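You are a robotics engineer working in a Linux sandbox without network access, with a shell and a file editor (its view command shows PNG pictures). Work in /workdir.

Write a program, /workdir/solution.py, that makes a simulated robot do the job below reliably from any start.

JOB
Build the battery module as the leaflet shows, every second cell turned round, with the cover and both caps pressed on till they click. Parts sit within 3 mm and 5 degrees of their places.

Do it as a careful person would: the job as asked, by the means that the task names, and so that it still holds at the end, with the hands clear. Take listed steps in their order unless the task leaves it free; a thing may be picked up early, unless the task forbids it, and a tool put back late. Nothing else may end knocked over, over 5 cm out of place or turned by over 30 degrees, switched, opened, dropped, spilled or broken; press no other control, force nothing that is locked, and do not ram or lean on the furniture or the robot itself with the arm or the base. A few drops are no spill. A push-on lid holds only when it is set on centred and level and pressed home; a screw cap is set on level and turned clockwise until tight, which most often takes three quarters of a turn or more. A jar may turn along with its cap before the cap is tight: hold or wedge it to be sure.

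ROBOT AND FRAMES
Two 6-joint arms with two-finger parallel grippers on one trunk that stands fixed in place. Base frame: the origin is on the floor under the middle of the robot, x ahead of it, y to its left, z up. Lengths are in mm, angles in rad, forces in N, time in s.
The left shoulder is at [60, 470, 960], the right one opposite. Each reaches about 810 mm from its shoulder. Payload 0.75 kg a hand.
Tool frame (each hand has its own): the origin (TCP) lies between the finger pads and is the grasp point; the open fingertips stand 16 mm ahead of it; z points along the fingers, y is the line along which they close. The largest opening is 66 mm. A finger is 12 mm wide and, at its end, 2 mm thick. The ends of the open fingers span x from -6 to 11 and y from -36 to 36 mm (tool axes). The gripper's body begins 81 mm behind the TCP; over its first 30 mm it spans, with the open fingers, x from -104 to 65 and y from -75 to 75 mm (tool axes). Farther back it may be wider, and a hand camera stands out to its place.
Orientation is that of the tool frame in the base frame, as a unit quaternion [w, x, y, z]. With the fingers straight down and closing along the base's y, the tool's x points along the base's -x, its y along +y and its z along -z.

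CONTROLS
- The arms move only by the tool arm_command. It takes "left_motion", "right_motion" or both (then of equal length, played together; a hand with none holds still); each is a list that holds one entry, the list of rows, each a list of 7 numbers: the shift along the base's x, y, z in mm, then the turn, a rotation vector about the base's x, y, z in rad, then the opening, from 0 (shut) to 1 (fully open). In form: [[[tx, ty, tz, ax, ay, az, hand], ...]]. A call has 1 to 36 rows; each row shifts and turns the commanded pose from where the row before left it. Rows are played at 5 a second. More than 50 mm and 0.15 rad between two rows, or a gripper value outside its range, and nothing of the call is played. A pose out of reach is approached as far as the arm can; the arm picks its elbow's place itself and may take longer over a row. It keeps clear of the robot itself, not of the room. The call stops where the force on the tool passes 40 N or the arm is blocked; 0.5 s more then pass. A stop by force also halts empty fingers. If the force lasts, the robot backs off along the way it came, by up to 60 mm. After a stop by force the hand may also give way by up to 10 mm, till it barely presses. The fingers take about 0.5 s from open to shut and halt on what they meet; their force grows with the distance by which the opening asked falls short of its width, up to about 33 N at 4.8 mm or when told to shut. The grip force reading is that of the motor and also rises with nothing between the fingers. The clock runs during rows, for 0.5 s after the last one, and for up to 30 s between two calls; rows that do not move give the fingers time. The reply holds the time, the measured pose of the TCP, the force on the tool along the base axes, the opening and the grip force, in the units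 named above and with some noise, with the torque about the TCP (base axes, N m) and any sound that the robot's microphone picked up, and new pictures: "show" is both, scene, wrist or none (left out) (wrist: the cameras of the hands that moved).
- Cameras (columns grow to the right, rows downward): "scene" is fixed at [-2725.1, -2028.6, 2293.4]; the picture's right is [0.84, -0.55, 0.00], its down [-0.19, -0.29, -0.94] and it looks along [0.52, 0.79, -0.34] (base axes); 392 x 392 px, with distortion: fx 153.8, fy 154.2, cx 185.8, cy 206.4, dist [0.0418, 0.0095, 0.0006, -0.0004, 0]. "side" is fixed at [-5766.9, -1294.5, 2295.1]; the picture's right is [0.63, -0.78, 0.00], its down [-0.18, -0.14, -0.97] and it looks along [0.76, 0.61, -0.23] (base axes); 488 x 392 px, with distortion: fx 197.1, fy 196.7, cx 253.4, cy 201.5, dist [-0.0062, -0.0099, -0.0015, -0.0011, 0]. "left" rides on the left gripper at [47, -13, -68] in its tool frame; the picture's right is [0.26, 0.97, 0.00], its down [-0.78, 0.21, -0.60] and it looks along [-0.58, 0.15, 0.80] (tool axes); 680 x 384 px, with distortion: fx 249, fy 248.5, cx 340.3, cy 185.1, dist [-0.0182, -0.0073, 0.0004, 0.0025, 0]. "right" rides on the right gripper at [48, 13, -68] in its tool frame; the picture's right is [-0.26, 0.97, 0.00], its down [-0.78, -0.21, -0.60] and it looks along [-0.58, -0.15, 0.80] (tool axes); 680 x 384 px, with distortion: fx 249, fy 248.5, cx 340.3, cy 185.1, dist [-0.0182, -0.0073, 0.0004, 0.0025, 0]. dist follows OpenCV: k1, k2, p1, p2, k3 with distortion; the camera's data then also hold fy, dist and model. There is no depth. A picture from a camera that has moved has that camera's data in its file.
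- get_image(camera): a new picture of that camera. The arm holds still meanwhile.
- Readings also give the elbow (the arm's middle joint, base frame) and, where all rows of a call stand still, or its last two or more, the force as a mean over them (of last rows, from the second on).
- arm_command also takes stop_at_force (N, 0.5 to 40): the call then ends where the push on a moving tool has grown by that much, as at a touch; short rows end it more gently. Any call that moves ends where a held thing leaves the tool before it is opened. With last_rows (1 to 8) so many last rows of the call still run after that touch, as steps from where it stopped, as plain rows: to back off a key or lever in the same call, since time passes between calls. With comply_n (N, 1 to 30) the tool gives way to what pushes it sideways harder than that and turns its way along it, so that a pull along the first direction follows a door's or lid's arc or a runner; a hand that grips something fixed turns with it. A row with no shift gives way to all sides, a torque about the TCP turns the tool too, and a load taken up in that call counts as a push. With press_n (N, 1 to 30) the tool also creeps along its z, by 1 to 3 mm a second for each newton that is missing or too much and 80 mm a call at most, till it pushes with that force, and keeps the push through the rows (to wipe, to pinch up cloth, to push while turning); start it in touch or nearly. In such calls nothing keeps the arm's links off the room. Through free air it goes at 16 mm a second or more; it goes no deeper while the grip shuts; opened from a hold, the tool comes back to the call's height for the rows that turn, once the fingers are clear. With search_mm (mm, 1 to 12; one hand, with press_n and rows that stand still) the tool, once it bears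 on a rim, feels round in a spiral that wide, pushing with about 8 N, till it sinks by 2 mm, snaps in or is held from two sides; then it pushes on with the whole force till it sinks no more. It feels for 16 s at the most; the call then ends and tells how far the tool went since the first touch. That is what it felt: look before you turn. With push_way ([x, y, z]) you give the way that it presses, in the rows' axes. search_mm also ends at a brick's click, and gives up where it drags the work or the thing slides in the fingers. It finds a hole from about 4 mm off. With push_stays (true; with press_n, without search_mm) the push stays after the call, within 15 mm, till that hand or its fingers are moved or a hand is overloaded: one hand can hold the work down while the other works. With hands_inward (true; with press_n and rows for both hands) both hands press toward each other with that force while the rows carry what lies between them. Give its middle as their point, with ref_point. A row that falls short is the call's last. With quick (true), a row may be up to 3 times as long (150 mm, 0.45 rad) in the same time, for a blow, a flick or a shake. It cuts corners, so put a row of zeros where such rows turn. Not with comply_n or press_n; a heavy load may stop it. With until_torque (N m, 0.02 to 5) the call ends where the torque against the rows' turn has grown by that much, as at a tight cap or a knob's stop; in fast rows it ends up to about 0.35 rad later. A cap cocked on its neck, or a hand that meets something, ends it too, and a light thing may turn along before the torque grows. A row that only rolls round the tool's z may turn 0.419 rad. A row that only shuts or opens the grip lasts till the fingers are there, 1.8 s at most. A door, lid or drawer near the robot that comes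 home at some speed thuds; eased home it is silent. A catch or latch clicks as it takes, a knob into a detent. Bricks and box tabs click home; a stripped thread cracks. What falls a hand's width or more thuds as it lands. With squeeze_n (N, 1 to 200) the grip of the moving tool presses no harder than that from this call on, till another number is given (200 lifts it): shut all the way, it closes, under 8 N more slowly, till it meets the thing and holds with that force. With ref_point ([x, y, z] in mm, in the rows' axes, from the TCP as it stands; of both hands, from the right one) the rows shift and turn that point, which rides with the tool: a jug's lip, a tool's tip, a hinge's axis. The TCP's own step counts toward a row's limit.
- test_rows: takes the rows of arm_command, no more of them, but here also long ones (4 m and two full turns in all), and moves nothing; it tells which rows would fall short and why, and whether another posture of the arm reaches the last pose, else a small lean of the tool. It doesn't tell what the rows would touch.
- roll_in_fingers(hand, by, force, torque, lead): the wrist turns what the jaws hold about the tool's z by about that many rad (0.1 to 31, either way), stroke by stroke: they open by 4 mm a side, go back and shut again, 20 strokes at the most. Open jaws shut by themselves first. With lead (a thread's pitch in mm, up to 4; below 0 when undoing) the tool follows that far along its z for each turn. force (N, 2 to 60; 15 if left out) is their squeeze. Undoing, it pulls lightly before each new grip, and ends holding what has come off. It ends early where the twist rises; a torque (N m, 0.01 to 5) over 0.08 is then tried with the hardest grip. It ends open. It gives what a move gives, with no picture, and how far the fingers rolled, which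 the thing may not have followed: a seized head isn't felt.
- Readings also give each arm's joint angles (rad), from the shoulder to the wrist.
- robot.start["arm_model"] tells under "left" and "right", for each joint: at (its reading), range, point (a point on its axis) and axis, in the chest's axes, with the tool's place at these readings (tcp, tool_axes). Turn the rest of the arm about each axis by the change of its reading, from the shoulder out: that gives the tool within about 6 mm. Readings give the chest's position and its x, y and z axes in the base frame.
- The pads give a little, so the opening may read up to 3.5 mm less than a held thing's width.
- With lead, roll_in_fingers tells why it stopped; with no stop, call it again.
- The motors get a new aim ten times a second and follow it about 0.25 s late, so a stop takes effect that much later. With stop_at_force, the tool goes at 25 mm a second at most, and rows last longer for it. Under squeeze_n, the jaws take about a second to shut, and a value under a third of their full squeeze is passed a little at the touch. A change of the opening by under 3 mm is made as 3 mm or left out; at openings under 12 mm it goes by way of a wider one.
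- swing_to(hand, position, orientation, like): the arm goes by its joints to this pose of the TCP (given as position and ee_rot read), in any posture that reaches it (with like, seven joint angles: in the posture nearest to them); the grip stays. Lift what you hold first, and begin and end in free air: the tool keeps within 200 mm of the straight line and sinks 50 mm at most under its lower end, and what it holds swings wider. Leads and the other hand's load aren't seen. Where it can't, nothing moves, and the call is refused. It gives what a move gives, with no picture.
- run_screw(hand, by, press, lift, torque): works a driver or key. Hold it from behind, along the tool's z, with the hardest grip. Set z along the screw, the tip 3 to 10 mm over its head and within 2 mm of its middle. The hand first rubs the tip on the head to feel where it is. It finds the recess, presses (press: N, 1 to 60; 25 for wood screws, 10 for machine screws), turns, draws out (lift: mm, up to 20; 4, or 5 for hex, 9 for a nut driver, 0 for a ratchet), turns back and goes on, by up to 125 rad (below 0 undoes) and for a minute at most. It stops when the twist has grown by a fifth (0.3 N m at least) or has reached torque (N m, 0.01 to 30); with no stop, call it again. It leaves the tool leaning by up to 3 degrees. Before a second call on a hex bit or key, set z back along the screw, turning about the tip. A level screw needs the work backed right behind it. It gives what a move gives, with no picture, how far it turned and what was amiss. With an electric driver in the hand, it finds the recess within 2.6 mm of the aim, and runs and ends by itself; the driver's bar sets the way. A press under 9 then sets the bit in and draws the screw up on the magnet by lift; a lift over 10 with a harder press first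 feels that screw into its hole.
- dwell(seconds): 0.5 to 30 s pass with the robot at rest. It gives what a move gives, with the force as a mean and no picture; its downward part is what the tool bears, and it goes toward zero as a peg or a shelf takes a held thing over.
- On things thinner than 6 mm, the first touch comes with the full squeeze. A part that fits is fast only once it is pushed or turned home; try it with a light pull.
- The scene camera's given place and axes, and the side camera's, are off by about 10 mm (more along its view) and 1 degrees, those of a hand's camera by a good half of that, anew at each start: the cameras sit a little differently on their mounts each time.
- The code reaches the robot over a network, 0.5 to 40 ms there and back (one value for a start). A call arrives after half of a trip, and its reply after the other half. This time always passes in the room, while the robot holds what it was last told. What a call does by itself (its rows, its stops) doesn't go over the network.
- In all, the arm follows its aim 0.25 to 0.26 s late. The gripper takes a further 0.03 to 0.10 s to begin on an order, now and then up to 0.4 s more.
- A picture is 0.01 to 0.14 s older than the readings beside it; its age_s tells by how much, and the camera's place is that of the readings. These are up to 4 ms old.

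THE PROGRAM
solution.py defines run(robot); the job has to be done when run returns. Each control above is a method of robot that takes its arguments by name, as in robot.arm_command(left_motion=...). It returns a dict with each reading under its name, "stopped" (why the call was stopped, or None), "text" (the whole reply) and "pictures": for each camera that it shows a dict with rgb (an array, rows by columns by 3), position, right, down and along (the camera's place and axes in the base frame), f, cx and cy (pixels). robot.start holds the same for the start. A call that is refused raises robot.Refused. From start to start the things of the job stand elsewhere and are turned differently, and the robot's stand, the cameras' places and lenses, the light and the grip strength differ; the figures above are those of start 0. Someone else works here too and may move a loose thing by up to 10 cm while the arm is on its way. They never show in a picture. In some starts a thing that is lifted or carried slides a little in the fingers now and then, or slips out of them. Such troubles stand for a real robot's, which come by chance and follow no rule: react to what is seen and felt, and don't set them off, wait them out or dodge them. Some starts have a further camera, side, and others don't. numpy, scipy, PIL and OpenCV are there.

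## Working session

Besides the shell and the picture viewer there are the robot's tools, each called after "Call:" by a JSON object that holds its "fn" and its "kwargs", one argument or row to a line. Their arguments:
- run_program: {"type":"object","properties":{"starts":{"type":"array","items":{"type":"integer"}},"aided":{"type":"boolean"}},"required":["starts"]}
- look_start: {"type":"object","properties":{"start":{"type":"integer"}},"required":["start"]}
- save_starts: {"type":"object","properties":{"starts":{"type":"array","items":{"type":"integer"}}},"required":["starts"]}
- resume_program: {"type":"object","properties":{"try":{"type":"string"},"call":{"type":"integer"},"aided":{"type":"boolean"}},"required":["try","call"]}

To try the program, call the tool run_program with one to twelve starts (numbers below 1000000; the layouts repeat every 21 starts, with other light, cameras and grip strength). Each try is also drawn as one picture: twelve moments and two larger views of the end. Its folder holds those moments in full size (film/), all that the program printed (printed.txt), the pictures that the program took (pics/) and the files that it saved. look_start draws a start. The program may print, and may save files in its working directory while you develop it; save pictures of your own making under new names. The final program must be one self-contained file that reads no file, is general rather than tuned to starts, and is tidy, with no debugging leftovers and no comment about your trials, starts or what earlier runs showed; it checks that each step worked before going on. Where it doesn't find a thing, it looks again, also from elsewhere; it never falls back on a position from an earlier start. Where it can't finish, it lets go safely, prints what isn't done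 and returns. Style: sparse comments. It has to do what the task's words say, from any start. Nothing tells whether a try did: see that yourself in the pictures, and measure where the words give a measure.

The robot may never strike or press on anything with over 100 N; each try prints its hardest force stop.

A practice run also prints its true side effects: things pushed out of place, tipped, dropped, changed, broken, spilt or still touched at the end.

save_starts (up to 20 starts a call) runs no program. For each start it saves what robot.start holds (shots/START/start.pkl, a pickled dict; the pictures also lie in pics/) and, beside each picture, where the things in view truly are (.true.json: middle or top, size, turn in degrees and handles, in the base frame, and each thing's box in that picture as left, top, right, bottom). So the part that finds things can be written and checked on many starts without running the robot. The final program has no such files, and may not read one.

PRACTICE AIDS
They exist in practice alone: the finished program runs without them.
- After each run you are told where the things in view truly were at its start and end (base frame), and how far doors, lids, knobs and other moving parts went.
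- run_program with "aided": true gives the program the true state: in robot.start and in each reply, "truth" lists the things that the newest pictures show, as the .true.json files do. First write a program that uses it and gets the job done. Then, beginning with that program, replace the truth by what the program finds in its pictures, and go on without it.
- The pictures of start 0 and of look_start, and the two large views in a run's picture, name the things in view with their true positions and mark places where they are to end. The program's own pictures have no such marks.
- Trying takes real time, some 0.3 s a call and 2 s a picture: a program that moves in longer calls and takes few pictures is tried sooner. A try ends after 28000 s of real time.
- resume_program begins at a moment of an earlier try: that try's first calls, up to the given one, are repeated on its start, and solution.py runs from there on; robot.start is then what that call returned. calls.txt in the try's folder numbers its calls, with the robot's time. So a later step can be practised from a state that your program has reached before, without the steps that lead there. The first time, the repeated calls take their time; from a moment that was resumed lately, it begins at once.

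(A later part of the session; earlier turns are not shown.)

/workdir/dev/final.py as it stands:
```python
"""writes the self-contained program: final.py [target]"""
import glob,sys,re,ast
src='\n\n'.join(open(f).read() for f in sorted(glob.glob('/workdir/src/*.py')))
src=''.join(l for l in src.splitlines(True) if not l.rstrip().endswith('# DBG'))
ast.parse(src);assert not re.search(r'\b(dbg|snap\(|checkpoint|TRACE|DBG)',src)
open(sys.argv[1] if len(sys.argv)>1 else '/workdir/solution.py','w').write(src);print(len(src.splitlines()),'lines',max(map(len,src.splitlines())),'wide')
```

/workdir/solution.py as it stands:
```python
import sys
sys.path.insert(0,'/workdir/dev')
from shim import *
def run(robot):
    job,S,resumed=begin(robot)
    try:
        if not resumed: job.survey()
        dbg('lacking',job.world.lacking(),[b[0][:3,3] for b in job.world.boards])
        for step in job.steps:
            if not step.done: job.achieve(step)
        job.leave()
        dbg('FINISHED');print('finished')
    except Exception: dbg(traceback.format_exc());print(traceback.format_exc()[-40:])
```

```bash
cd /workdir && python3 dev/final.py && wc -l solution.py && awk 'length>132' solution.py | wc -l && grep -n -i -E "DBG|truth|open\(|pickle|\.save|imwrite" solution.py | head; cp solution.py /tmp/final_056.py; python3 -c "import ast;ast.parse(open('solution.py').read())"; diff /tmp/final_052.py solution.py | head -150
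```

```text
2433 lines 132 wide
2433 solution.py
0
1479c1479
<         self.placing = {arm: self.finals(arm, grasps(self.kind), 0.8) for arm in world.arms}
---
>         self.placing = {arm: self.finals(arm, grasps(self.kind), 0.1 if self.kind in WEIGHT else 0.8) for arm in world.arms}
1837c1837
<         self.weight, self.setbacks = WEIGHT.get(kind, 0.0), 0
---
>         self.weight, self.setbacks, self.touched = WEIGHT.get(kind, 0.0), 0, False
2093c2093
<         view, held = arm.view(), arm.held
---
>         view, held, up = arm.view(), arm.held, arm.tool()[2, :3]
2096c2096
<         poses = [frame(PAD - slide * arm.tool()[2, :3], turn(1, angle)) @ frame(-PAD) @ held.pose for angle, slide in SLIPS]
---
>         poses = [frame(PAD - slide * up, turn(1, angle)) @ frame(-PAD) @ held.pose for angle, slide in SLIPS]
2101c2101
<         edge_on = held.kind == "separator" and held.width < 15
---
>         small, edge_on = held.kind in SMALL, held.kind == "separator" and held.width < 15
2106a2107,2108
>         elif small and firm < 0.5 and not held.touched:  # it is too light to turn by itself
>             guesses = [(pose, SEATED / 4 + 9 * np.pad(np.outer(up, up), (0, 3)), 0.92) for pose in poses[:4]]
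2111d2112
<         small = held.kind in SMALL
2172a2174
>         held.setbacks = 0
2225a2228,2230
>             held.touched = True
>             if (np.abs(arm.error(middle, held.pose)[:3]) > (20, 20, 17)).any():
>                 raise Trouble(f"the {held.kind} is held up")
2242c2247
<         held, own = arm.held, inv(step.seat(self.world)) @ plan.goal
---
>         held, own, before = arm.held, inv(step.seat(self.world)) @ plan.goal, arm.held.pose
2243a2249,2250
>         if norm(log(inv(before) @ held.pose)[3:]) > 0.2:
>             raise Trouble(f"the {held.kind} has turned in the fingers")
2360a2368
>                 held.touched |= arm.lost
```

Call:
{"fn": "run_program", "kwargs": {
  "starts": [3008,3009,3010,3011,3012,3013,3014,3015]
}}

```text
start 3008: the program ran to its end; ended at 1427 s after 509 calls; force stops 0; side effects: none; picture: runs/057_start3008/film.png
truly, at the start (base frame, mm): slim prismatic cell middle [415.0, -47.0, 795.0], turned -22.0 degrees; slim prismatic cell middle [497.0, 90.0, 795.0], turned -19.0 degrees; slim prismatic cell middle [395.0, 143.0, 795.0], turned -73.0 degrees; slim prismatic cell middle [454.0, 264.0, 795.0], turned -76.0 degrees; cell separator middle [516.0, -249.0, 792.0], turned -84.0 degrees; push-on link middle [415.0, -242.0, 748.0], turned -114.0 degrees; cell separator middle [523.0, -309.0, 792.0], turned -84.0 degrees; push-on link middle [432.0, -389.0, 748.0], turned 78.0 degrees; cell separator middle [529.0, -369.0, 792.0], turned -84.0 degrees; module cover middle [728.0, -311.0, 765.0], turned -77.0 degrees; black terminal cap middle [558.0, 156.0, 751.0], turned -37.0 degrees; red terminal cap middle [505.0, 408.0, 751.0], turned 15.0 degrees; module case middle [555.0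, -100.0, 798.0], turned -90.0 degrees; separator stand middle [523.0, -309.0, 755.0], turned -84.0 degrees
truly, at the end (base frame, mm): slim prismatic cell middle [555.0, -50.0, 808.0], turned -90.0 degrees; slim prismatic cell middle [554.0, -150.0, 808.0], turned 90.0 degrees; slim prismatic cell middle [555.0, -83.0, 808.0], turned 90.0 degrees; slim prismatic cell middle [555.0, -116.0, 808.0], turned -90.0 degrees; cell separator middle [556.0, -66.0, 819.0], turned -90.0 degrees; cell separator middle [554.0, -99.0, 819.0], turned -90.0 degrees; cell separator middle [556.0, -132.0, 819.0], turned -90.0 degrees; module cover middle [555.0, -100.0, 866.0], turned -90.0 degrees; red terminal cap middle [525.0, -149.0, 878.0], turned -133.0 degrees; separator stand middle [523.0, -310.0, 755.0], turned -84.0 degrees
The battery module is built.

start 3009: the program ran to its end; ended at 1523 s after 547 calls; force stops 0; side effects: none; picture: runs/057_start3009/film.png
truly, at the start (base frame, mm): slim prismatic cell middle [379.0, 80.0, 795.0], turned -81.0 degrees; slim prismatic cell middle [630.0, 183.0, 795.0], turned -167.0 degrees; slim prismatic cell middle [455.0, 164.0, 795.0], turned -94.0 degrees; slim prismatic cell middle [429.0, 288.0, 795.0], turned 143.0 degrees; cell separator middle [481.0, -250.0, 792.0], turned -85.0 degrees; push-on link middle [405.0, -199.0, 748.0], turned 81.0 degrees; cell separator middle [486.0, -310.0, 792.0], turned -85.0 degrees; push-on link middle [619.0, -137.0, 748.0], turned 29.0 degrees; cell separator middle [490.0, -370.0, 792.0], turned -85.0 degrees; push-on link middle [286.0, -272.0, 748.0], turned 138.0 degrees; module cover middle [653.0, -334.0, 765.0], turned 73.0 degrees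; black terminal cap middle [567.0, 310.0, 751.0], turned 166.0 degrees; red terminal cap middle [535.0, 388.0, 751.0], turned -124.0 degrees; module case middle [505.0, -50.0, 798.0], turned -90.0 degrees; separator stand middle [486.0, -310.0, 755.0], turned -85.0 degrees
truly, at the end (base frame, mm): slim prismatic cell middle [504.0, -67.0, 808.0], turned -90.0 degrees; slim prismatic cell middle [504.0, -100.0, 808.0], turned 90.0 degrees; slim prismatic cell middle [504.0, -34.0, 808.0], turned 90.0 degrees; slim prismatic cell middle [504.0, -1.0, 808.0], turned -90.0 degrees; cell separator middle [504.0, -18.0, 819.0], turned -90.0 degrees; cell separator middle [505.0, -49.0, 819.0], turned -90.0 degrees; cell separator middle [506.0, -84.0, 819.0], turned -90.0 degrees; module cover middle [505.0, -50.0, 866.0], turned -90.0 degrees; black terminal cap middle [475.0, -1.0, 878.0], turned -166.0 degrees; red terminal cap middle [474.0, -100.0, 878.0], turned 84.0 degrees; separator stand middle [486.0, -310.0, 755.0], turned -86.0 degrees
The battery module is built.

start 3010: the program ran to its end; ended at 1232 s after 419 calls; force stops 0; side effects: none; picture: runs/057_start3010/film.png
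truly, at the start (base frame, mm): slim prismatic cell middle [607.0, -171.0, 795.0], turned 125.0 degrees; slim prismatic cell middle [475.0, -2.0, 795.0], turned -68.0 degrees; slim prismatic cell middle [532.0, 97.0, 795.0], turned -163.0 degrees; slim prismatic cell middle [358.0, 110.0, 795.0], turned -114.0 degrees; cell separator middle [430.0, -389.0, 792.0], turned -111.0 degrees; push-on link middle [272.0, -323.0, 748.0], turned 166.0 degrees; cell separator middle [409.0, -445.0, 792.0], turned -111.0 degrees; push-on link middle [302.0, -240.0, 748.0], turned -130.0 degrees; cell separator middle [388.0, -502.0, 792.0], turned -111.0 degrees; push-on link middle [557.0, -314.0, 748.0], turned -24.0 degrees; module cover middle [582.0, -525.0, 765.0], turned -50.0 degrees; black terminal cap middle [389.0, 268.0, 751.0], turned -88.0 degrees; red terminal cap middle [599.0, 173.0, 751.0], turned -92.0 degrees; module case middle [455.0, -200.0, 798.0], turned -90.0 degrees; separator stand middle [409.0, -445.0, 755.0], turned -111.0 degrees
truly, at the end (base frame, mm): slim prismatic cell middle [454.0, -218.0, 808.0], turned -90.0 degrees; slim prismatic cell middle [454.0, -151.0, 808.0], turned -90.0 degrees; slim prismatic cell middle [454.0, -250.0, 808.0], turned 90.0 degrees; slim prismatic cell middle [454.0, -185.0, 808.0], turned 90.0 degrees; module cover middle [454.0, -201.0, 866.0], turned -90.0 degrees; black terminal cap middle [424.0, -151.0, 878.0], turned 124.0 degrees; red terminal cap middle [424.0, -250.0, 878.0], turned -120.0 degrees; separator stand middle [409.0, -446.0, 755.0], turned -110.0 degrees; module case middle [454.0, -201.0, 798.0], turned -90.0 degrees
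The battery module is built.

start 3011: the program ran to its end; ended at 1315 s after 454 calls; force stops 0; side effects: none; picture: runs/057_start3011/film.png
truly, at the start (base frame, mm): slim prismatic cell middle [412.0, -11.0, 795.0], turned -15.0 degrees; slim prismatic cell middle [575.0, 108.0, 795.0], turned 70.0 degrees; slim prismatic cell middle [629.0, 236.0, 795.0], turned -98.0 degrees; slim prismatic cell middle [627.0, 345.0, 795.0], turned -74.0 degrees; cell separator middle [570.0, -245.0, 792.0], turned -96.0 degrees; push-on link middle [322.0, -140.0, 748.0], turned -84.0 degrees; cell separator middle [564.0, -305.0, 792.0], turned -96.0 degrees; push-on link middle [534.0, -512.0, 748.0], turned -28.0 degrees; cell separator middle [557.0, -365.0, 792.0], turned -96.0 degrees; push-on link middle [378.0, -391.0, 748.0], turned -12.0 degrees; module cover middle [709.0, -492.0, 765.0], turned 171.0 degrees; black terminal cap middle [440.0, 466.0, 751.0], turned 141.0 degrees; red terminal cap middle [401.0, 245.0, 751.0], turned 134.0 degrees; module case middle [505.0, -50.0, 798.0], turned -90.0 degrees; separator stand middle [564.0, -305.0, 755.0], turned -96.0 degrees
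truly, at the end (base frame, mm): slim prismatic cell middle [505.0, -66.0, 808.0], turned -90.0 degrees; slim prismatic cell middle [504.0, -100.0, 808.0], turned 90.0 degrees; slim prismatic cell middle [504.0, -34.0, 808.0], turned 90.0 degrees; slim prismatic cell middle [504.0, 0.0, 808.0], turned -90.0 degrees; cell separator middle [505.0, -83.0, 819.0], turned -90.0 degrees; module cover middle [505.0, -50.0, 866.0], turned -90.0 degrees; black terminal cap middle [475.0, -1.0, 878.0], turned 164.0 degrees; red terminal cap middle [475.0, -100.0, 878.0], turned -18.0 degrees; separator stand middle [563.0, -306.0, 755.0], turned -96.0 degrees
The battery module is built.

start 3012: the program ran to its end; ended at 1359 s after 446 calls; force stops 0; side effects: none; picture: runs/057_start3012/film.png
truly, at the start (base frame, mm): slim prismatic cell middle [387.0, -185.0, 795.0], turned -148.0 degrees; slim prismatic cell middle [660.0, 72.0, 795.0], turned -156.0 degrees; slim prismatic cell middle [412.0, 144.0, 795.0], turned -114.0 degrees; slim prismatic cell middle [541.0, 115.0, 795.0], turned -76.0 degrees; cell separator middle [509.0, -339.0, 792.0], turned -66.0 degrees; push-on link middle [686.0, -457.0, 748.0], turned -176.0 degrees; cell separator middle [534.0, -394.0, 792.0], turned -66.0 degrees; push-on link middle [749.0, -333.0, 748.0], turned -86.0 degrees; cell separator middle [558.0, -449.0, 792.0], turned -66.0 degrees; push-on link middle [668.0, -212.0, 748.0], turned -75.0 degrees; module cover middle [601.0, -647.0, 765.0], turned 105.0 degrees; black terminal cap middle [634.0, 217.0, 751.0], turned -141.0 degrees; red terminal cap middle [476.0, 381.0, 751.0], turned -167.0 degrees; module case middle [555.0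, -150.0, 798.0], turned -90.0 degrees; separator stand middle [534.0, -394.0, 755.0], turned -66.0 degrees
truly, at the end (base frame, mm): slim prismatic cell middle [555.0, -101.0, 808.0], turned -90.0 degrees; module cover middle [554.0, -151.0, 866.0], turned -90.0 degrees; black terminal cap middle [524.0, -101.0, 878.0], turned -142.0 degrees; red terminal cap middle [525.0, -200.0, 878.0], turned -77.0 degrees; separator stand middle [534.0, -394.0, 755.0], turned -66.0 degrees
The battery module is built.

start 3013: the program ran to its end; ended at 1668 s after 529 calls; force stops 0; side effects: none; picture: runs/057_start3013/film.png
truly, at the start (base frame, mm): slim prismatic cell middle [501.0, 123.0, 795.0], turned -8.0 degrees; slim prismatic cell middle [621.0, 133.0, 795.0], turned -9.0 degrees; slim prismatic cell middle [625.0, 215.0, 795.0], turned -91.0 degrees; slim prismatic cell middle [465.0, 274.0, 795.0], turned 53.0 degrees; cell separator middle [533.0, -227.0, 792.0], turned -99.0 degrees; push-on link middle [502.0, -35.0, 748.0], turned 71.0 degrees; cell separator middle [524.0, -287.0, 792.0], turned -99.0 degrees; push-on link middle [656.0, -172.0, 748.0], turned -142.0 degrees; cell separator middle [514.0, -346.0, 792.0], turned -99.0 degrees; push-on link middle [545.0, -443.0, 748.0], turned 177.0 degrees; module cover middle [754.0, -366.0, 765.0], turned 158.0 degrees; black terminal cap middle [520.0, 395.0, 751.0], turned 176.0 degrees; red terminal cap middle [478.0, 361.0, 751.0], turned -82.0 degrees; module case middle [605.0, -50.0, 798.0], turned -90.0 degrees; separator stand middle [524.0, -287.0, 755.0], turned -99.0 degrees
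truly, at the end (base frame, mm): slim prismatic cell middle [605.0, -66.0, 808.0], turned -90.0 degrees; slim prismatic cell middle [605.0, -99.0, 808.0], turned 90.0 degrees; slim prismatic cell middle [605.0, -33.0, 808.0], turned 90.0 degrees; slim prismatic cell middle [605.0, 0.0, 808.0], turned -90.0 degrees; cell separator middle [604.0, -18.0, 819.0], turned -90.0 degrees; cell separator middle [605.0, -50.0, 819.0], turned -90.0 degrees; cell separator middle [605.0, -83.0, 819.0], turned -90.0 degrees; module cover middle [604.0, -50.0, 866.0], turned -90.0 degrees; black terminal cap middle [574.0, 0.0, 878.0], turned -151.0 degrees; red terminal cap middle [575.0, -99.0, 878.0], turned 98.0 degrees; separator stand middle [523.0, -289.0, 755.0], turned -100.0 degrees
The battery module is built.

start 3014: the program ran to its end; ended at 1418 s after 494 calls; force stops 0; side effects: none; picture: runs/057_start3014/film.png
truly, at the start (base frame, mm): slim prismatic cell middle [670.0, -125.0, 795.0], turned -44.0 degrees; slim prismatic cell middle [558.0, 8.0, 795.0], turned 10.0 degrees; slim prismatic cell middle [378.0, 0.0, 795.0], turned -117.0 degrees; slim prismatic cell middle [435.0, 233.0, 795.0], turned -170.0 degrees; cell separator middle [504.0, -372.0, 792.0], turned -57.0 degrees; push-on link middle [427.0, -233.0, 748.0], turned -54.0 degrees; cell separator middle [536.0, -422.0, 792.0], turned -57.0 degrees; push-on link middle [665.0, -475.0, 748.0], turned 97.0 degrees; cell separator middle [568.0, -473.0, 792.0], turned -57.0 degrees; push-on link middle [321.0, -322.0, 748.0], turned -71.0 degrees; module cover middle [754.0, -384.0, 765.0], turned -95.0 degrees; black terminal cap middle [646.0, 375.0, 751.0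], turned 82.0 degrees; red terminal cap middle [611.0, 314.0, 751.0], turned -46.0 degrees; module case middle [555.0, -150.0, 798.0], turned -90.0 degrees; separator stand middle [536.0, -422.0, 755.0], turned -57.0 degrees
truly, at the end (base frame, mm): slim prismatic cell middle [555.0, -167.0, 808.0], turned -90.0 degrees; slim prismatic cell middle [555.0, -200.0, 808.0], turned 90.0 degrees; slim prismatic cell middle [555.0, -101.0, 808.0], turned -90.0 degrees; slim prismatic cell middle [554.0, -134.0, 808.0], turned 90.0 degrees; cell separator middle [555.0, -118.0, 819.0], turned -90.0 degrees; module cover middle [555.0, -150.0, 866.0], turned -90.0 degrees; black terminal cap middle [525.0, -101.0, 878.0], turned 89.0 degrees; red terminal cap middle [525.0, -200.0, 878.0], turned -136.0 degrees; separator stand middle [537.0, -423.0, 755.0], turned -58.0 degrees
The battery module is built.

start 3015: the program ran to its end; ended at 1880 s after 589 calls; force stops 0; side effects: none; picture: runs/057_start3015/film.png
truly, at the start (base frame, mm): slim prismatic cell middle [637.0, -82.0, 795.0], turned 180.0 degrees; slim prismatic cell middle [438.0, 99.0, 795.0], turned -20.0 degrees; slim prismatic cell middle [583.0, 201.0, 795.0], turned 165.0 degrees; slim prismatic cell middle [493.0, 233.0, 795.0], turned -64.0 degrees; cell separator middle [400.0, -205.0, 792.0], turned -61.0 degrees; push-on link middle [607.0, -240.0, 748.0], turned -2.0 degrees; cell separator middle [430.0, -258.0, 792.0], turned -61.0 degrees; push-on link middle [378.0, -423.0, 748.0], turned 84.0 degrees; cell separator middle [459.0, -310.0, 792.0], turned -61.0 degrees; push-on link middle [512.0, -397.0, 748.0], turned 126.0 degrees; module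 cover middle [636.0, -379.0, 765.0], turned -69.0 degrees; black terminal cap middle [663.0, 305.0, 751.0], turned 122.0 degrees; red terminal cap middle [469.0, 303.0, 751.0], turned -21.0 degrees; separator stand middle [430.0, -258.0, 755.0], turned -61.0 degrees; module case middle [505.0, -50.0, 798.0], turned -90.0 degrees
truly, at the end (base frame, mm): slim prismatic cell middle [504.0, -34.0, 808.0], turned 90.0 degrees; slim prismatic cell middle [505.0, -67.0, 808.0], turned -90.0 degrees; slim prismatic cell middle [504.0, -100.0, 808.0], turned 90.0 degrees; slim prismatic cell middle [504.0, -1.0, 808.0], turned -90.0 degrees; cell separator middle [504.0, -18.0, 819.0], turned -90.0 degrees; cell separator middle [505.0, -84.0, 819.0], turned -90.0 degrees; cell separator middle [505.0, -51.0, 819.0], turned -90.0 degrees; module cover middle [504.0, -50.0, 866.0], turned -90.0 degrees; black terminal cap middle [475.0, -1.0, 878.0], turned 91.0 degrees; red terminal cap middle [474.0, -100.0, 878.0], turned -170.0 degrees; separator stand middle [430.0, -258.0, 755.0], turned -61.0 degrees
The battery module is built.
```

View /workdir/runs/057_start3012/film.png

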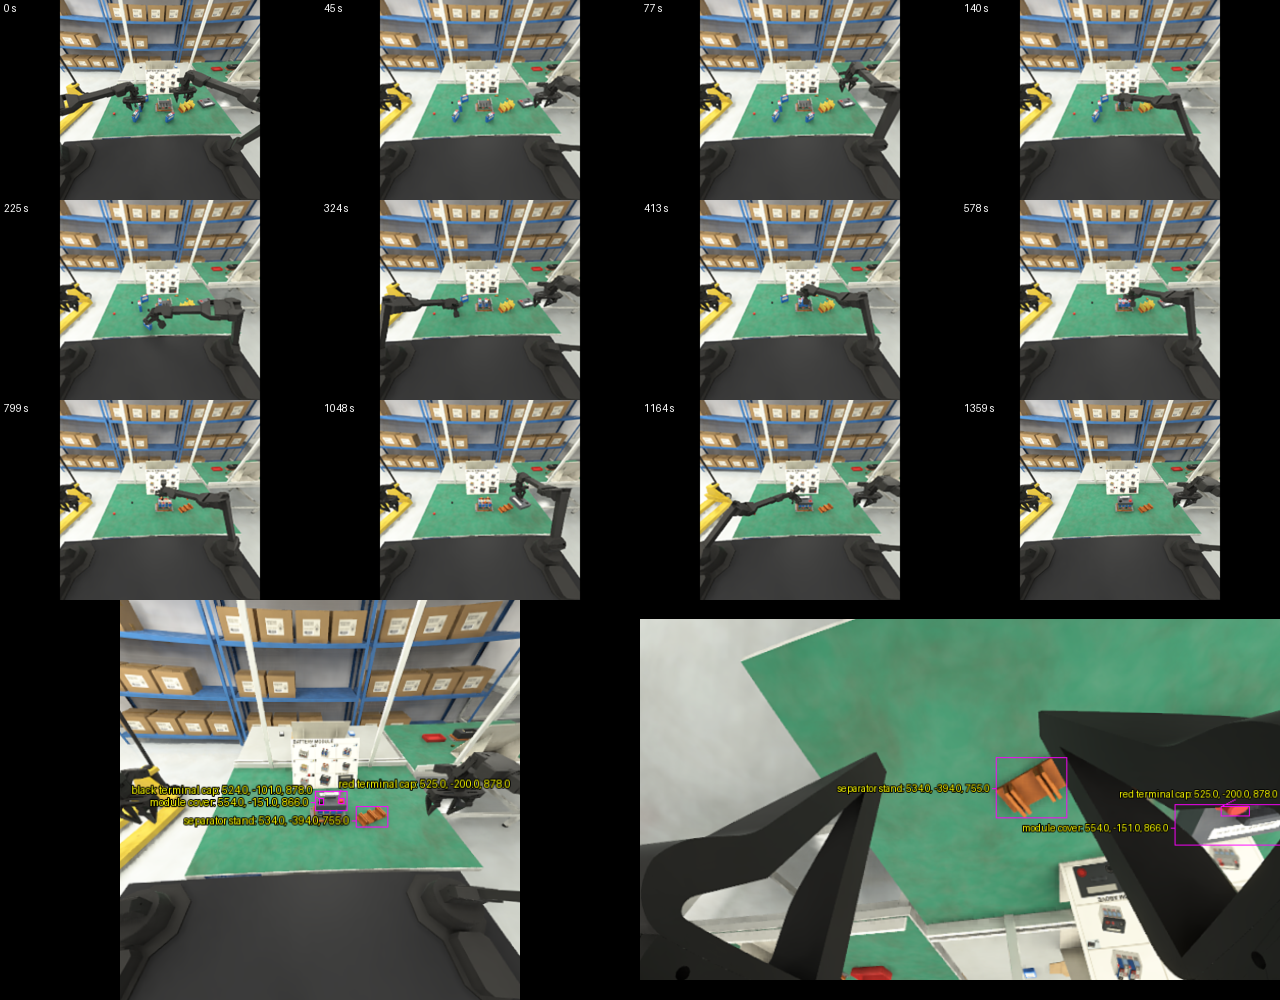

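```bash
cd /workdir; ls runs/057_start3012 runs/057_start3012/film; ls runs/057_start3012/pics | wc -l; cat runs/057_start30*/printed.txt; df -h /workdir | tail -1
```

```text
runs/057_start3012:
calls.txt
film
film.png
pics
printed.txt
solution.py

runs/057_start3012/film:
00_0s.png
01_45s.png
02_77s.png
03_140s.png
04_225s.png
05_324s.png
06_413s.png
07_578s.png
08_799s.png
09_1048s.png
10_1164s.png
11_1359s.png
174
The battery module is built.
The battery module is built.
The battery module is built.
The battery module is built.
The battery module is built.
The battery module is built.
The battery module is built.
The battery module is built.
/dev/vda        252G   36G   47G  44% /
```

```bash
cd /workdir; ls runs/057_start3008/pics | tail -12; tail -25 runs/057_start3008/calls.txt | cut -c1-200; cat dev/mont.py; ls runs/057_start3008/film
```

```text
524_left.json
524_left.png
532_right.json
532_right.png
537_right.json
537_right.png
538_right.json
538_right.png
547_right.json
547_right.png
561_right.json
561_right.png
485 1371.0 s arm_command
486 1374.1 s arm_command
487 1375.6 s arm_command
488 1376.9 s arm_command
489 1378.2 s arm_command
490 1379.9 s arm_command
491 1381.4 s arm_command
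492 1383.5 s arm_command
493 1385.2 s arm_command
494 1386.5 s arm_command
495 1390.4 s arm_command
496 1391.9 s arm_command
497 1393.8 s arm_command
498 1395.8 s arm_command
499 1397.5 s arm_command
500 1399.6 s arm_command
501 1401.7 s arm_command
502 1403.8 s arm_command
503 1405.9 s arm_command
504 1408.0 s arm_command
505 1410.0 s arm_command
506 1415.4 s arm_command
507 1416.9 s arm_command
508 1425.5 s arm_command
509 1427.0 s arm_command
import sys
from PIL import Image, ImageDraw
import numpy as np
# usage: mont.py out cols scale rot files...
out,cols,scale,rot=sys.argv[1],int(sys.argv[2]),float(sys.argv[3]),int(sys.argv[4])
ims=[]
for f in sys.argv[5:]:
    im=Image.open(f).convert('RGB').rotate(rot,expand=True)
    im=im.resize((int(im.width*scale),int(im.height*scale)),Image.LANCZOS)
    ImageDraw.Draw(im).text((3,3),f.split('/')[-1],fill=(255,0,255))
    ims.append(im)
w=max(i.width for i in ims);h=max(i.height for i in ims)
rows=(len(ims)+cols-1)//cols
M=Image.new('RGB',(w*cols,h*rows))
for k,i in enumerate(ims): M.paste(i,((k%cols)*w,(k//cols)*h))
M.save(out)
00_0s.png
01_46s.png
02_117s.png
03_151s.png
04_220s.png
05_322s.png
06_478s.png
07_662s.png
08_906s.png
09_1064s.png
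10_1252s.png
11_1427s.png
```

View /workdir/runs/057_start3008/film.png

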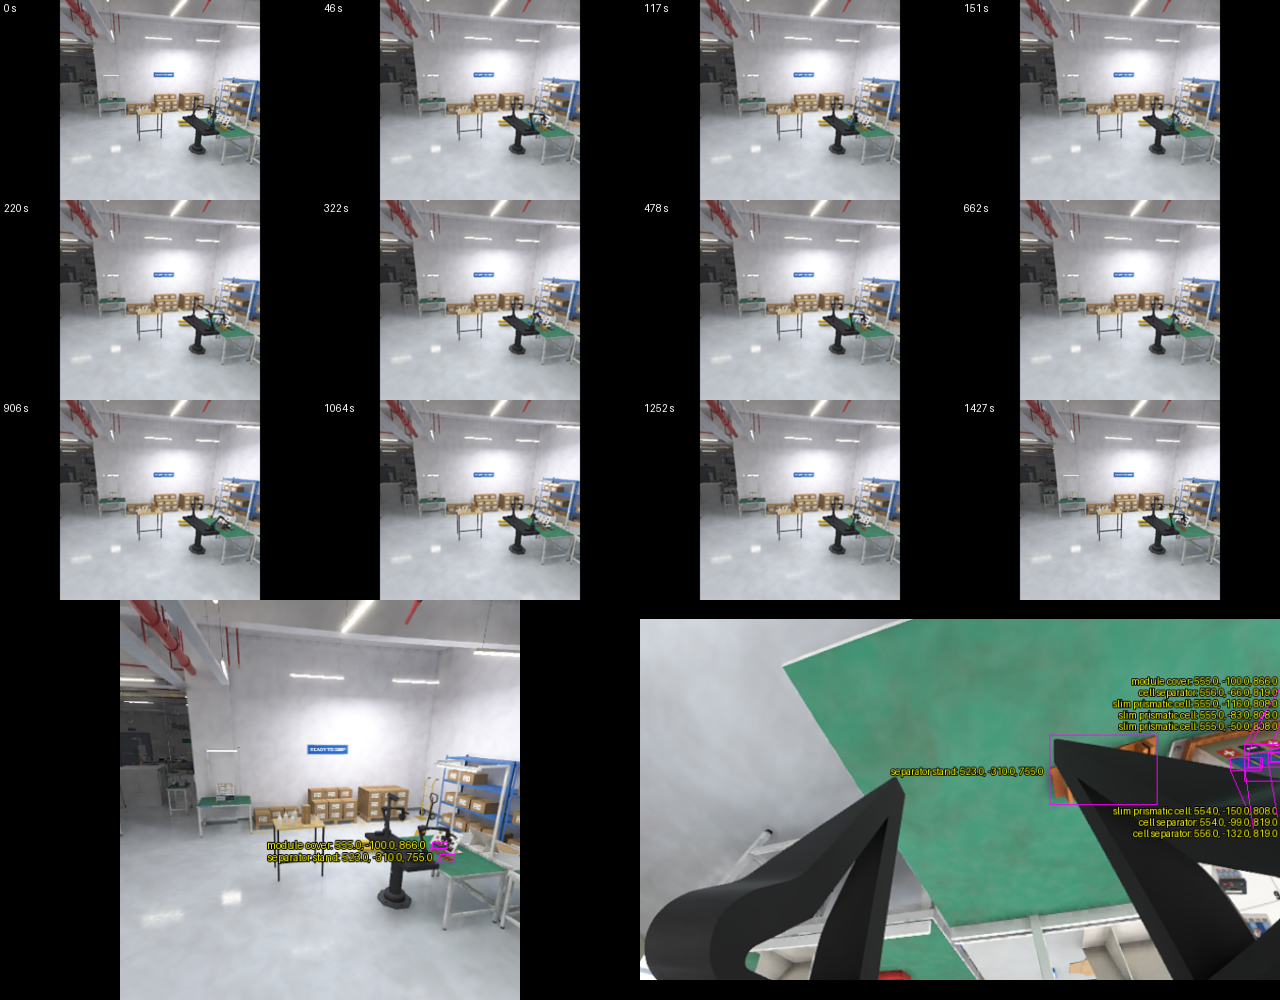

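```bash
cd /workdir; python3 dev/mont.py /tmp/m1.png 2 1 0 runs/057_start3008/pics/{532,538,547,561}_right.png; ls runs/057_start3008/pics | grep png | tail -22 | tr '\n' ' '
```

```text
410_right.png 423_right.png 427_right.png 433_right.png 435_right.png 443_right.png 457_right.png 461_left.png 466_left.png 469_left.png 478_left.png 487_left.png 493_left.png 510_right.png 515_left.png 521_left.png 524_left.png 532_right.png 537_right.png 538_right.png 547_right.png 561_right.png 
```

View /tmp/m1.png

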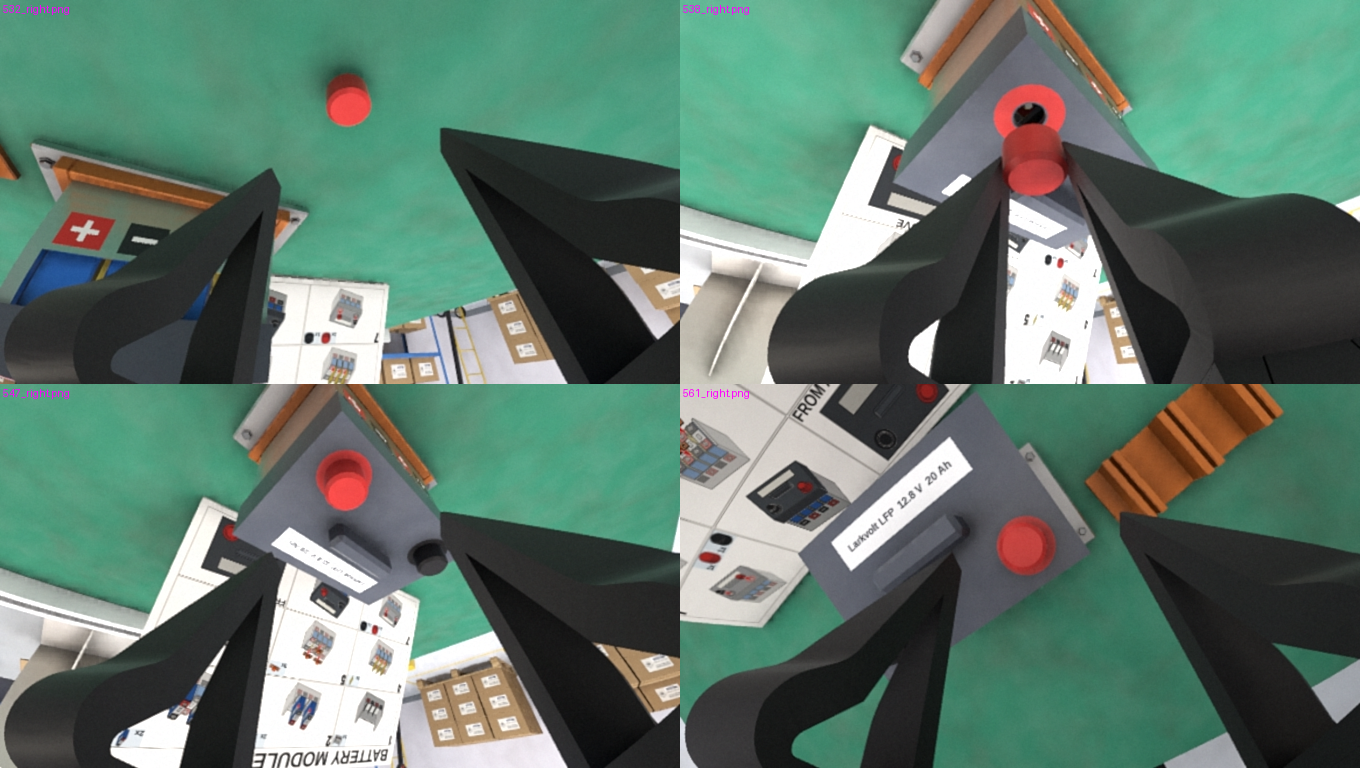

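Call:
{"fn": "run_program", "kwargs": {
  "starts": [3016,3017,3018,3019,3020,3021,3022,3023]
}}

```text
start 3016: the program ran to its end; ended at 1236 s after 418 calls; force stops 0; side effects: none; picture: runs/058_start3016/film.png
truly, at the start (base frame, mm): slim prismatic cell middle [360.0, -91.0, 795.0], turned -3.0 degrees; slim prismatic cell middle [533.0, 84.0, 795.0], turned 106.0 degrees; slim prismatic cell middle [496.0, 229.0, 795.0], turned 2.0 degrees; slim prismatic cell middle [541.0, 390.0, 795.0], turned -174.0 degrees; cell separator middle [406.0, -252.0, 792.0], turned -67.0 degrees; push-on link middle [598.0, -441.0, 748.0], turned 126.0 degrees; cell separator middle [430.0, -307.0, 792.0], turned -67.0 degrees; push-on link middle [604.0, -115.0, 748.0], turned -77.0 degrees; cell separator middle [453.0, -363.0, 792.0], turned -67.0 degrees; push-on link middle [294.0, -313.0, 748.0], turned 56.0 degrees; module cover middle [565.0, -318.0, 765.0], turned -90.0 degrees; black terminal cap middle [478.0, 417.0, 751.0], turned 101.0 degrees; red terminal cap middle [378.0, 210.0, 751.0], turned 134.0 degrees; module case middle [455.0, -100.0, 798.0], turned -90.0 degrees; separator stand middle [430.0, -307.0, 755.0], turned -67.0 degrees
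truly, at the end (base frame, mm): slim prismatic cell middle [454.0, -50.0, 808.0], turned -90.0 degrees; slim prismatic cell middle [454.0, -149.0, 808.0], turned 90.0 degrees; slim prismatic cell middle [454.0, -116.0, 808.0], turned -90.0 degrees; slim prismatic cell middle [454.0, -84.0, 808.0], turned 90.0 degrees; cell separator middle [454.0, -66.0, 819.0], turned -90.0 degrees; cell separator middle [453.0, -133.0, 819.0], turned -90.0 degrees; module cover middle [454.0, -100.0, 866.0], turned -90.0 degrees; black terminal cap middle [424.0, -50.0, 878.0], turned -49.0 degrees; red terminal cap middle [424.0, -149.0, 878.0], turned -17.0 degrees; separator stand middle [430.0, -308.0, 755.0], turned -67.0 degrees
The battery module is built.

start 3017: the program ran to its end; ended at 1174 s after 430 calls; force stops 0; side effects: none; picture: runs/058_start3017/film.png
truly, at the start (base frame, mm): slim prismatic cell middle [385.0, -376.0, 795.0], turned 180.0 degrees; slim prismatic cell middle [494.0, -77.0, 795.0], turned -61.0 degrees; slim prismatic cell middle [614.0, -24.0, 795.0], turned 128.0 degrees; slim prismatic cell middle [326.0, 152.0, 795.0], turned -27.0 degrees; cell separator middle [563.0, -433.0, 792.0], turned -110.0 degrees; push-on link middle [295.0, -413.0, 748.0], turned -38.0 degrees; cell separator middle [542.0, -489.0, 792.0], turned -110.0 degrees; push-on link middle [588.0, -668.0, 748.0], turned 95.0 degrees; cell separator middle [522.0, -545.0, 792.0], turned -110.0 degrees; push-on link middle [670.0, -511.0, 748.0], turned 56.0 degrees; module cover middle [313.0, -664.0, 765.0], turned -169.0 degrees; black terminal cap middle [527.0, 280.0, 751.0], turned 159.0 degrees; red terminal cap middle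 [443.0, 294.0, 751.0], turned -159.0 degrees; module case middle [505.0, -250.0, 798.0], turned -90.0 degrees; separator stand middle [542.0, -489.0, 755.0], turned -110.0 degrees
truly, at the end (base frame, mm): slim prismatic cell middle [505.0, -201.0, 808.0], turned -90.0 degrees; slim prismatic cell middle [505.0, -267.0, 808.0], turned -90.0 degrees; slim prismatic cell middle [504.0, -234.0, 808.0], turned 90.0 degrees; cell separator middle [505.0, -251.0, 819.0], turned -90.0 degrees; module cover middle [504.0, -250.0, 866.0], turned -90.0 degrees; black terminal cap middle [474.0, -201.0, 878.0], turned 128.0 degrees; red terminal cap middle [474.0, -300.0, 878.0], turned -67.0 degrees; separator stand middle [542.0, -489.0, 755.0], turned -110.0 degrees; module case middle [504.0, -250.0, 798.0], turned -90.0 degrees
The battery module is built.

start 3018: the program ran to its end; ended at 1192 s after 405 calls; force stops 0; side effects: none; picture: runs/058_start3018/film.png
truly, at the start (base frame, mm): slim prismatic cell middle [328.0, -27.0, 795.0], turned -104.0 degrees; slim prismatic cell middle [596.0, 172.0, 795.0], turned -166.0 degrees; slim prismatic cell middle [350.0, 152.0, 795.0], turned 177.0 degrees; slim prismatic cell middle [653.0, 388.0, 795.0], turned -140.0 degrees; cell separator middle [429.0, -204.0, 792.0], turned -98.0 degrees; push-on link middle [234.0, -189.0, 748.0], turned -57.0 degrees; cell separator middle [421.0, -263.0, 792.0], turned -98.0 degrees; push-on link middle [331.0, -160.0, 748.0], turned 81.0 degrees; cell separator middle [413.0, -323.0, 792.0], turned -98.0 degrees; push-on link middle [623.0, -462.0, 748.0], turned -178.0 degrees; module cover middle [554.0, -331.0, 765.0], turned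 -76.0 degrees; black terminal cap middle [580.0, 271.0, 751.0], turned 7.0 degrees; red terminal cap middle [521.0, 457.0, 751.0], turned -86.0 degrees; module case middle [455.0, -50.0, 798.0], turned -90.0 degrees; separator stand middle [421.0, -263.0, 755.0], turned -98.0 degrees
truly, at the end (base frame, mm): slim prismatic cell middle [455.0, -68.0, 808.0], turned -90.0 degrees; slim prismatic cell middle [455.0, -101.0, 808.0], turned 90.0 degrees; slim prismatic cell middle [454.0, -1.0, 808.0], turned -90.0 degrees; slim prismatic cell middle [454.0, -34.0, 808.0], turned 90.0 degrees; cell separator middle [455.0, -83.0, 819.0], turned -90.0 degrees; module cover middle [454.0, -51.0, 866.0], turned -90.0 degrees; black terminal cap middle [424.0, -1.0, 878.0], turned -48.0 degrees; red terminal cap middle [424.0, -100.0, 878.0], turned 126.0 degrees; separator stand middle [421.0, -263.0, 755.0], turned -98.0 degrees
The battery module is built.

start 3019: the program ran to its end; ended at 1449 s after 454 calls; force stops 0; side effects: none; picture: runs/058_start3019/film.png
truly, at the start (base frame, mm): slim prismatic cell middle [440.0, -217.0, 795.0], turned 42.0 degrees; slim prismatic cell middle [689.0, 106.0, 795.0], turned -46.0 degrees; slim prismatic cell middle [460.0, 203.0, 795.0], turned 5.0 degrees; slim prismatic cell middle [510.0, 411.0, 795.0], turned -66.0 degrees; cell separator middle [612.0, -187.0, 792.0], turned -119.0 degrees; push-on link middle [414.0, -311.0, 748.0], turned -136.0 degrees; cell separator middle [582.0, -239.0, 792.0], turned -119.0 degrees; push-on link middle [503.0, -426.0, 748.0], turned -82.0 degrees; cell separator middle [553.0, -291.0, 792.0], turned -119.0 degrees; push-on link middle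 [553.0, -403.0, 748.0], turned 86.0 degrees; module cover middle [774.0, -341.0, 765.0], turned 160.0 degrees; black terminal cap middle [528.0, 288.0, 751.0], turned -136.0 degrees; module case middle [555.0, 0.0, 798.0], turned -90.0 degrees; separator stand middle [582.0, -239.0, 755.0], turned -119.0 degrees
truly, at the end (base frame, mm): slim prismatic cell middle [554.0, -16.0, 808.0], turned -90.0 degrees; slim prismatic cell middle [554.0, -50.0, 808.0], turned 90.0 degrees; slim prismatic cell middle [554.0, 17.0, 808.0], turned 90.0 degrees; slim prismatic cell middle [554.0, 50.0, 808.0], turned -90.0 degrees; module cover middle [555.0, 0.0, 866.0], turned -90.0 degrees; black terminal cap middle [525.0, 50.0, 878.0], turned 103.0 degrees; red terminal cap middle [524.0, -49.0, 878.0], turned -147.0 degrees
The battery module is built.

start 3020: the program ran to its end; ended at 1539 s after 480 calls; force stops 0; side effects: none; picture: runs/058_start3020/film.png
truly, at the start (base frame, mm): slim prismatic cell middle [362.0, -89.0, 795.0], turned -100.0 degrees; slim prismatic cell middle [612.0, 125.0, 795.0], turned -84.0 degrees; slim prismatic cell middle [572.0, 267.0, 795.0], turned -110.0 degrees; slim prismatic cell middle [489.0, 329.0, 795.0], turned -96.0 degrees; cell separator middle [527.0, -189.0, 792.0], turned -62.0 degrees; push-on link middle [351.0, -421.0, 748.0], turned 111.0 degrees; cell separator middle [555.0, -242.0, 792.0], turned -62.0 degrees; push-on link middle [701.0, -364.0, 748.0], turned -58.0 degrees; cell separator middle [583.0, -296.0, 792.0], turned -62.0 degrees; push-on link middle [327.0, -233.0, 748.0], turned -80.0 degrees; module cover middle [590.0, -454.0, 765.0], turned 87.0 degrees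; black terminal cap middle [642.0, 486.0, 751.0], turned 79.0 degrees; red terminal cap middle [599.0, 335.0, 751.0], turned -75.0 degrees; separator stand middle [555.0, -242.0, 755.0], turned -62.0 degrees; module case middle [505.0, 0.0, 798.0], turned -90.0 degrees
truly, at the end (base frame, mm): slim prismatic cell middle [505.0, -17.0, 808.0], turned -90.0 degrees; slim prismatic cell middle [504.0, -50.0, 808.0], turned 90.0 degrees; slim prismatic cell middle [504.0, 16.0, 808.0], turned 90.0 degrees; slim prismatic cell middle [505.0, 49.0, 808.0], turned -90.0 degrees; cell separator middle [505.0, -34.0, 819.0], turned -90.0 degrees; cell separator middle [506.0, 1.0, 819.0], turned -90.0 degrees; module cover middle [505.0, 0.0, 866.0], turned -90.0 degrees; black terminal cap middle [475.0, 49.0, 878.0], turned 48.0 degrees; red terminal cap middle [475.0, -50.0, 878.0], turned -45.0 degrees; separator stand middle [555.0, -242.0, 755.0], turned -62.0 degrees
The battery module is built.

start 3021: the program ran to its end; ended at 1561 s after 526 calls; force stops 0; side effects: none; picture: runs/058_start3021/film.png
truly, at the start (base frame, mm): slim prismatic cell middle [618.0, 193.0, 795.0], turned 120.0 degrees; slim prismatic cell middle [449.0, 180.0, 795.0], turned -137.0 degrees; slim prismatic cell middle [720.0, 323.0, 795.0], turned -29.0 degrees; slim prismatic cell middle [509.0, 360.0, 795.0], turned -11.0 degrees; cell separator middle [487.0, -156.0, 792.0], turned -83.0 degrees; push-on link middle [398.0, -298.0, 748.0], turned 176.0 degrees; cell separator middle [494.0, -215.0, 792.0], turned -83.0 degrees; push-on link middle [609.0, -145.0, 748.0], turned 149.0 degrees; cell separator middle [502.0, -275.0, 792.0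], turned -83.0 degrees; push-on link middle [349.0, -382.0, 748.0], turned 152.0 degrees; module cover middle [655.0, -313.0, 765.0], turned 94.0 degrees; black terminal cap middle [434.0, 530.0, 751.0], turned 168.0 degrees; separator stand middle [494.0, -215.0, 755.0], turned -83.0 degrees; module case middle [555.0, 0.0, 798.0], turned -90.0 degrees
truly, at the end (base frame, mm): slim prismatic cell middle [554.0, 16.0, 808.0], turned 90.0 degrees; slim prismatic cell middle [554.0, -17.0, 808.0], turned -90.0 degrees; slim prismatic cell middle [554.0, -50.0, 808.0], turned 90.0 degrees; slim prismatic cell middle [554.0, 49.0, 808.0], turned -90.0 degrees; module cover middle [554.0, -1.0, 866.0], turned -90.0 degrees; black terminal cap middle [524.0, 49.0, 878.0], turned -133.0 degrees; red terminal cap middle [524.0, -50.0, 878.0], turned 137.0 degrees; separator stand middle [494.0, -217.0, 755.0], turned -83.0 degrees
The battery module is built.

start 3022: the program ran to its end; ended at 1344 s after 444 calls; force stops 0; side effects: none; picture: runs/058_start3022/film.png
truly, at the start (base frame, mm): slim prismatic cell middle [361.0, -75.0, 795.0], turned -92.0 degrees; slim prismatic cell middle [449.0, 76.0, 795.0], turned 7.0 degrees; slim prismatic cell middle [546.0, 105.0, 795.0], turned -116.0 degrees; slim prismatic cell middle [475.0, 374.0, 795.0], turned 168.0 degrees; cell separator middle [555.0, -242.0, 792.0], turned -72.0 degrees; cell separator middle [574.0, -299.0, 792.0], turned -72.0 degrees; push-on link middle [430.0, -344.0, 748.0], turned -82.0 degrees; cell separator middle [593.0, -356.0, 792.0], turned -72.0 degrees; module cover middle [352.0, -178.0, 765.0], turned -175.0 degrees; black terminal cap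 middle [688.0, 250.0, 751.0], turned 153.0 degrees; module case middle [555.0, -100.0, 798.0], turned -90.0 degrees
truly, at the end (base frame, mm): slim prismatic cell middle [554.0, -51.0, 808.0], turned -90.0 degrees; slim prismatic cell middle [554.0, -84.0, 808.0], turned 90.0 degrees; slim prismatic cell middle [555.0, -117.0, 808.0], turned -90.0 degrees; cell separator middle [556.0, -100.0, 819.0], turned -90.0 degrees; cell separator middle [556.0, -134.0, 819.0], turned -90.0 degrees; cell separator middle [554.0, -67.0, 819.0], turned -90.0 degrees; module cover middle [555.0, -101.0, 866.0], turned -90.0 degrees; red terminal cap middle [525.0, -150.0, 878.0], turned 41.0 degrees; separator stand middle [574.0, -299.0, 755.0], turned -72.0 degrees
The battery module is built.

start 3023: the program ran to its end; ended at 1455 s after 494 calls; force stops 0; side effects: none; picture: runs/058_start3023/film.png
truly, at the start (base frame, mm): slim prismatic cell middle [662.0, -145.0, 795.0], turned -9.0 degrees; slim prismatic cell middle [487.0, 97.0, 795.0], turned -87.0 degrees; slim prismatic cell middle [381.0, 63.0, 795.0], turned -85.0 degrees; slim prismatic cell middle [562.0, 406.0, 795.0], turned 167.0 degrees; cell separator middle [518.0, -259.0, 792.0], turned -121.0 degrees; push-on link middle [662.0, -431.0, 748.0], turned 166.0 degrees; cell separator middle [487.0, -310.0, 792.0], turned -121.0 degrees; push-on link middle [372.0, -561.0, 748.0], turned -102.0 degrees; cell separator middle [456.0, -361.0, 792.0], turned -121.0 degrees; push-on link middle [548.0, -483.0, 748.0], turned 91.0 degrees; module cover middle [668.0, -300.0, 765.0], turned 65.0 degrees; black terminal cap middle [498.0, 187.0, 751.0], turned -63.0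 degrees; red terminal cap middle [556.0, 310.0, 751.0], turned -40.0 degrees; separator stand middle [487.0, -310.0, 755.0], turned -121.0 degrees; module case middle [555.0, -100.0, 798.0], turned -90.0 degrees
truly, at the end (base frame, mm): slim prismatic cell middle [554.0, -150.0, 808.0], turned 90.0 degrees; slim prismatic cell middle [554.0, -83.0, 808.0], turned 89.0 degrees; slim prismatic cell middle [555.0, -50.0, 808.0], turned -90.0 degrees; slim prismatic cell middle [555.0, -117.0, 808.0], turned -90.0 degrees; cell separator middle [556.0, -133.0, 819.0], turned -90.0 degrees; cell separator middle [555.0, -99.0, 819.0], turned 90.0 degrees; cell separator middle [556.0, -66.0, 819.0], turned 90.0 degrees; module cover middle [555.0, -100.0, 866.0], turned -90.0 degrees; black terminal cap middle [525.0, -51.0, 878.0], turned -32.0 degrees; red terminal cap middle [525.0, -150.0, 878.0], turned -70.0 degrees; separator stand middle [487.0, -310.0, 755.0], turned -121.0 degrees
The battery module is built.
```

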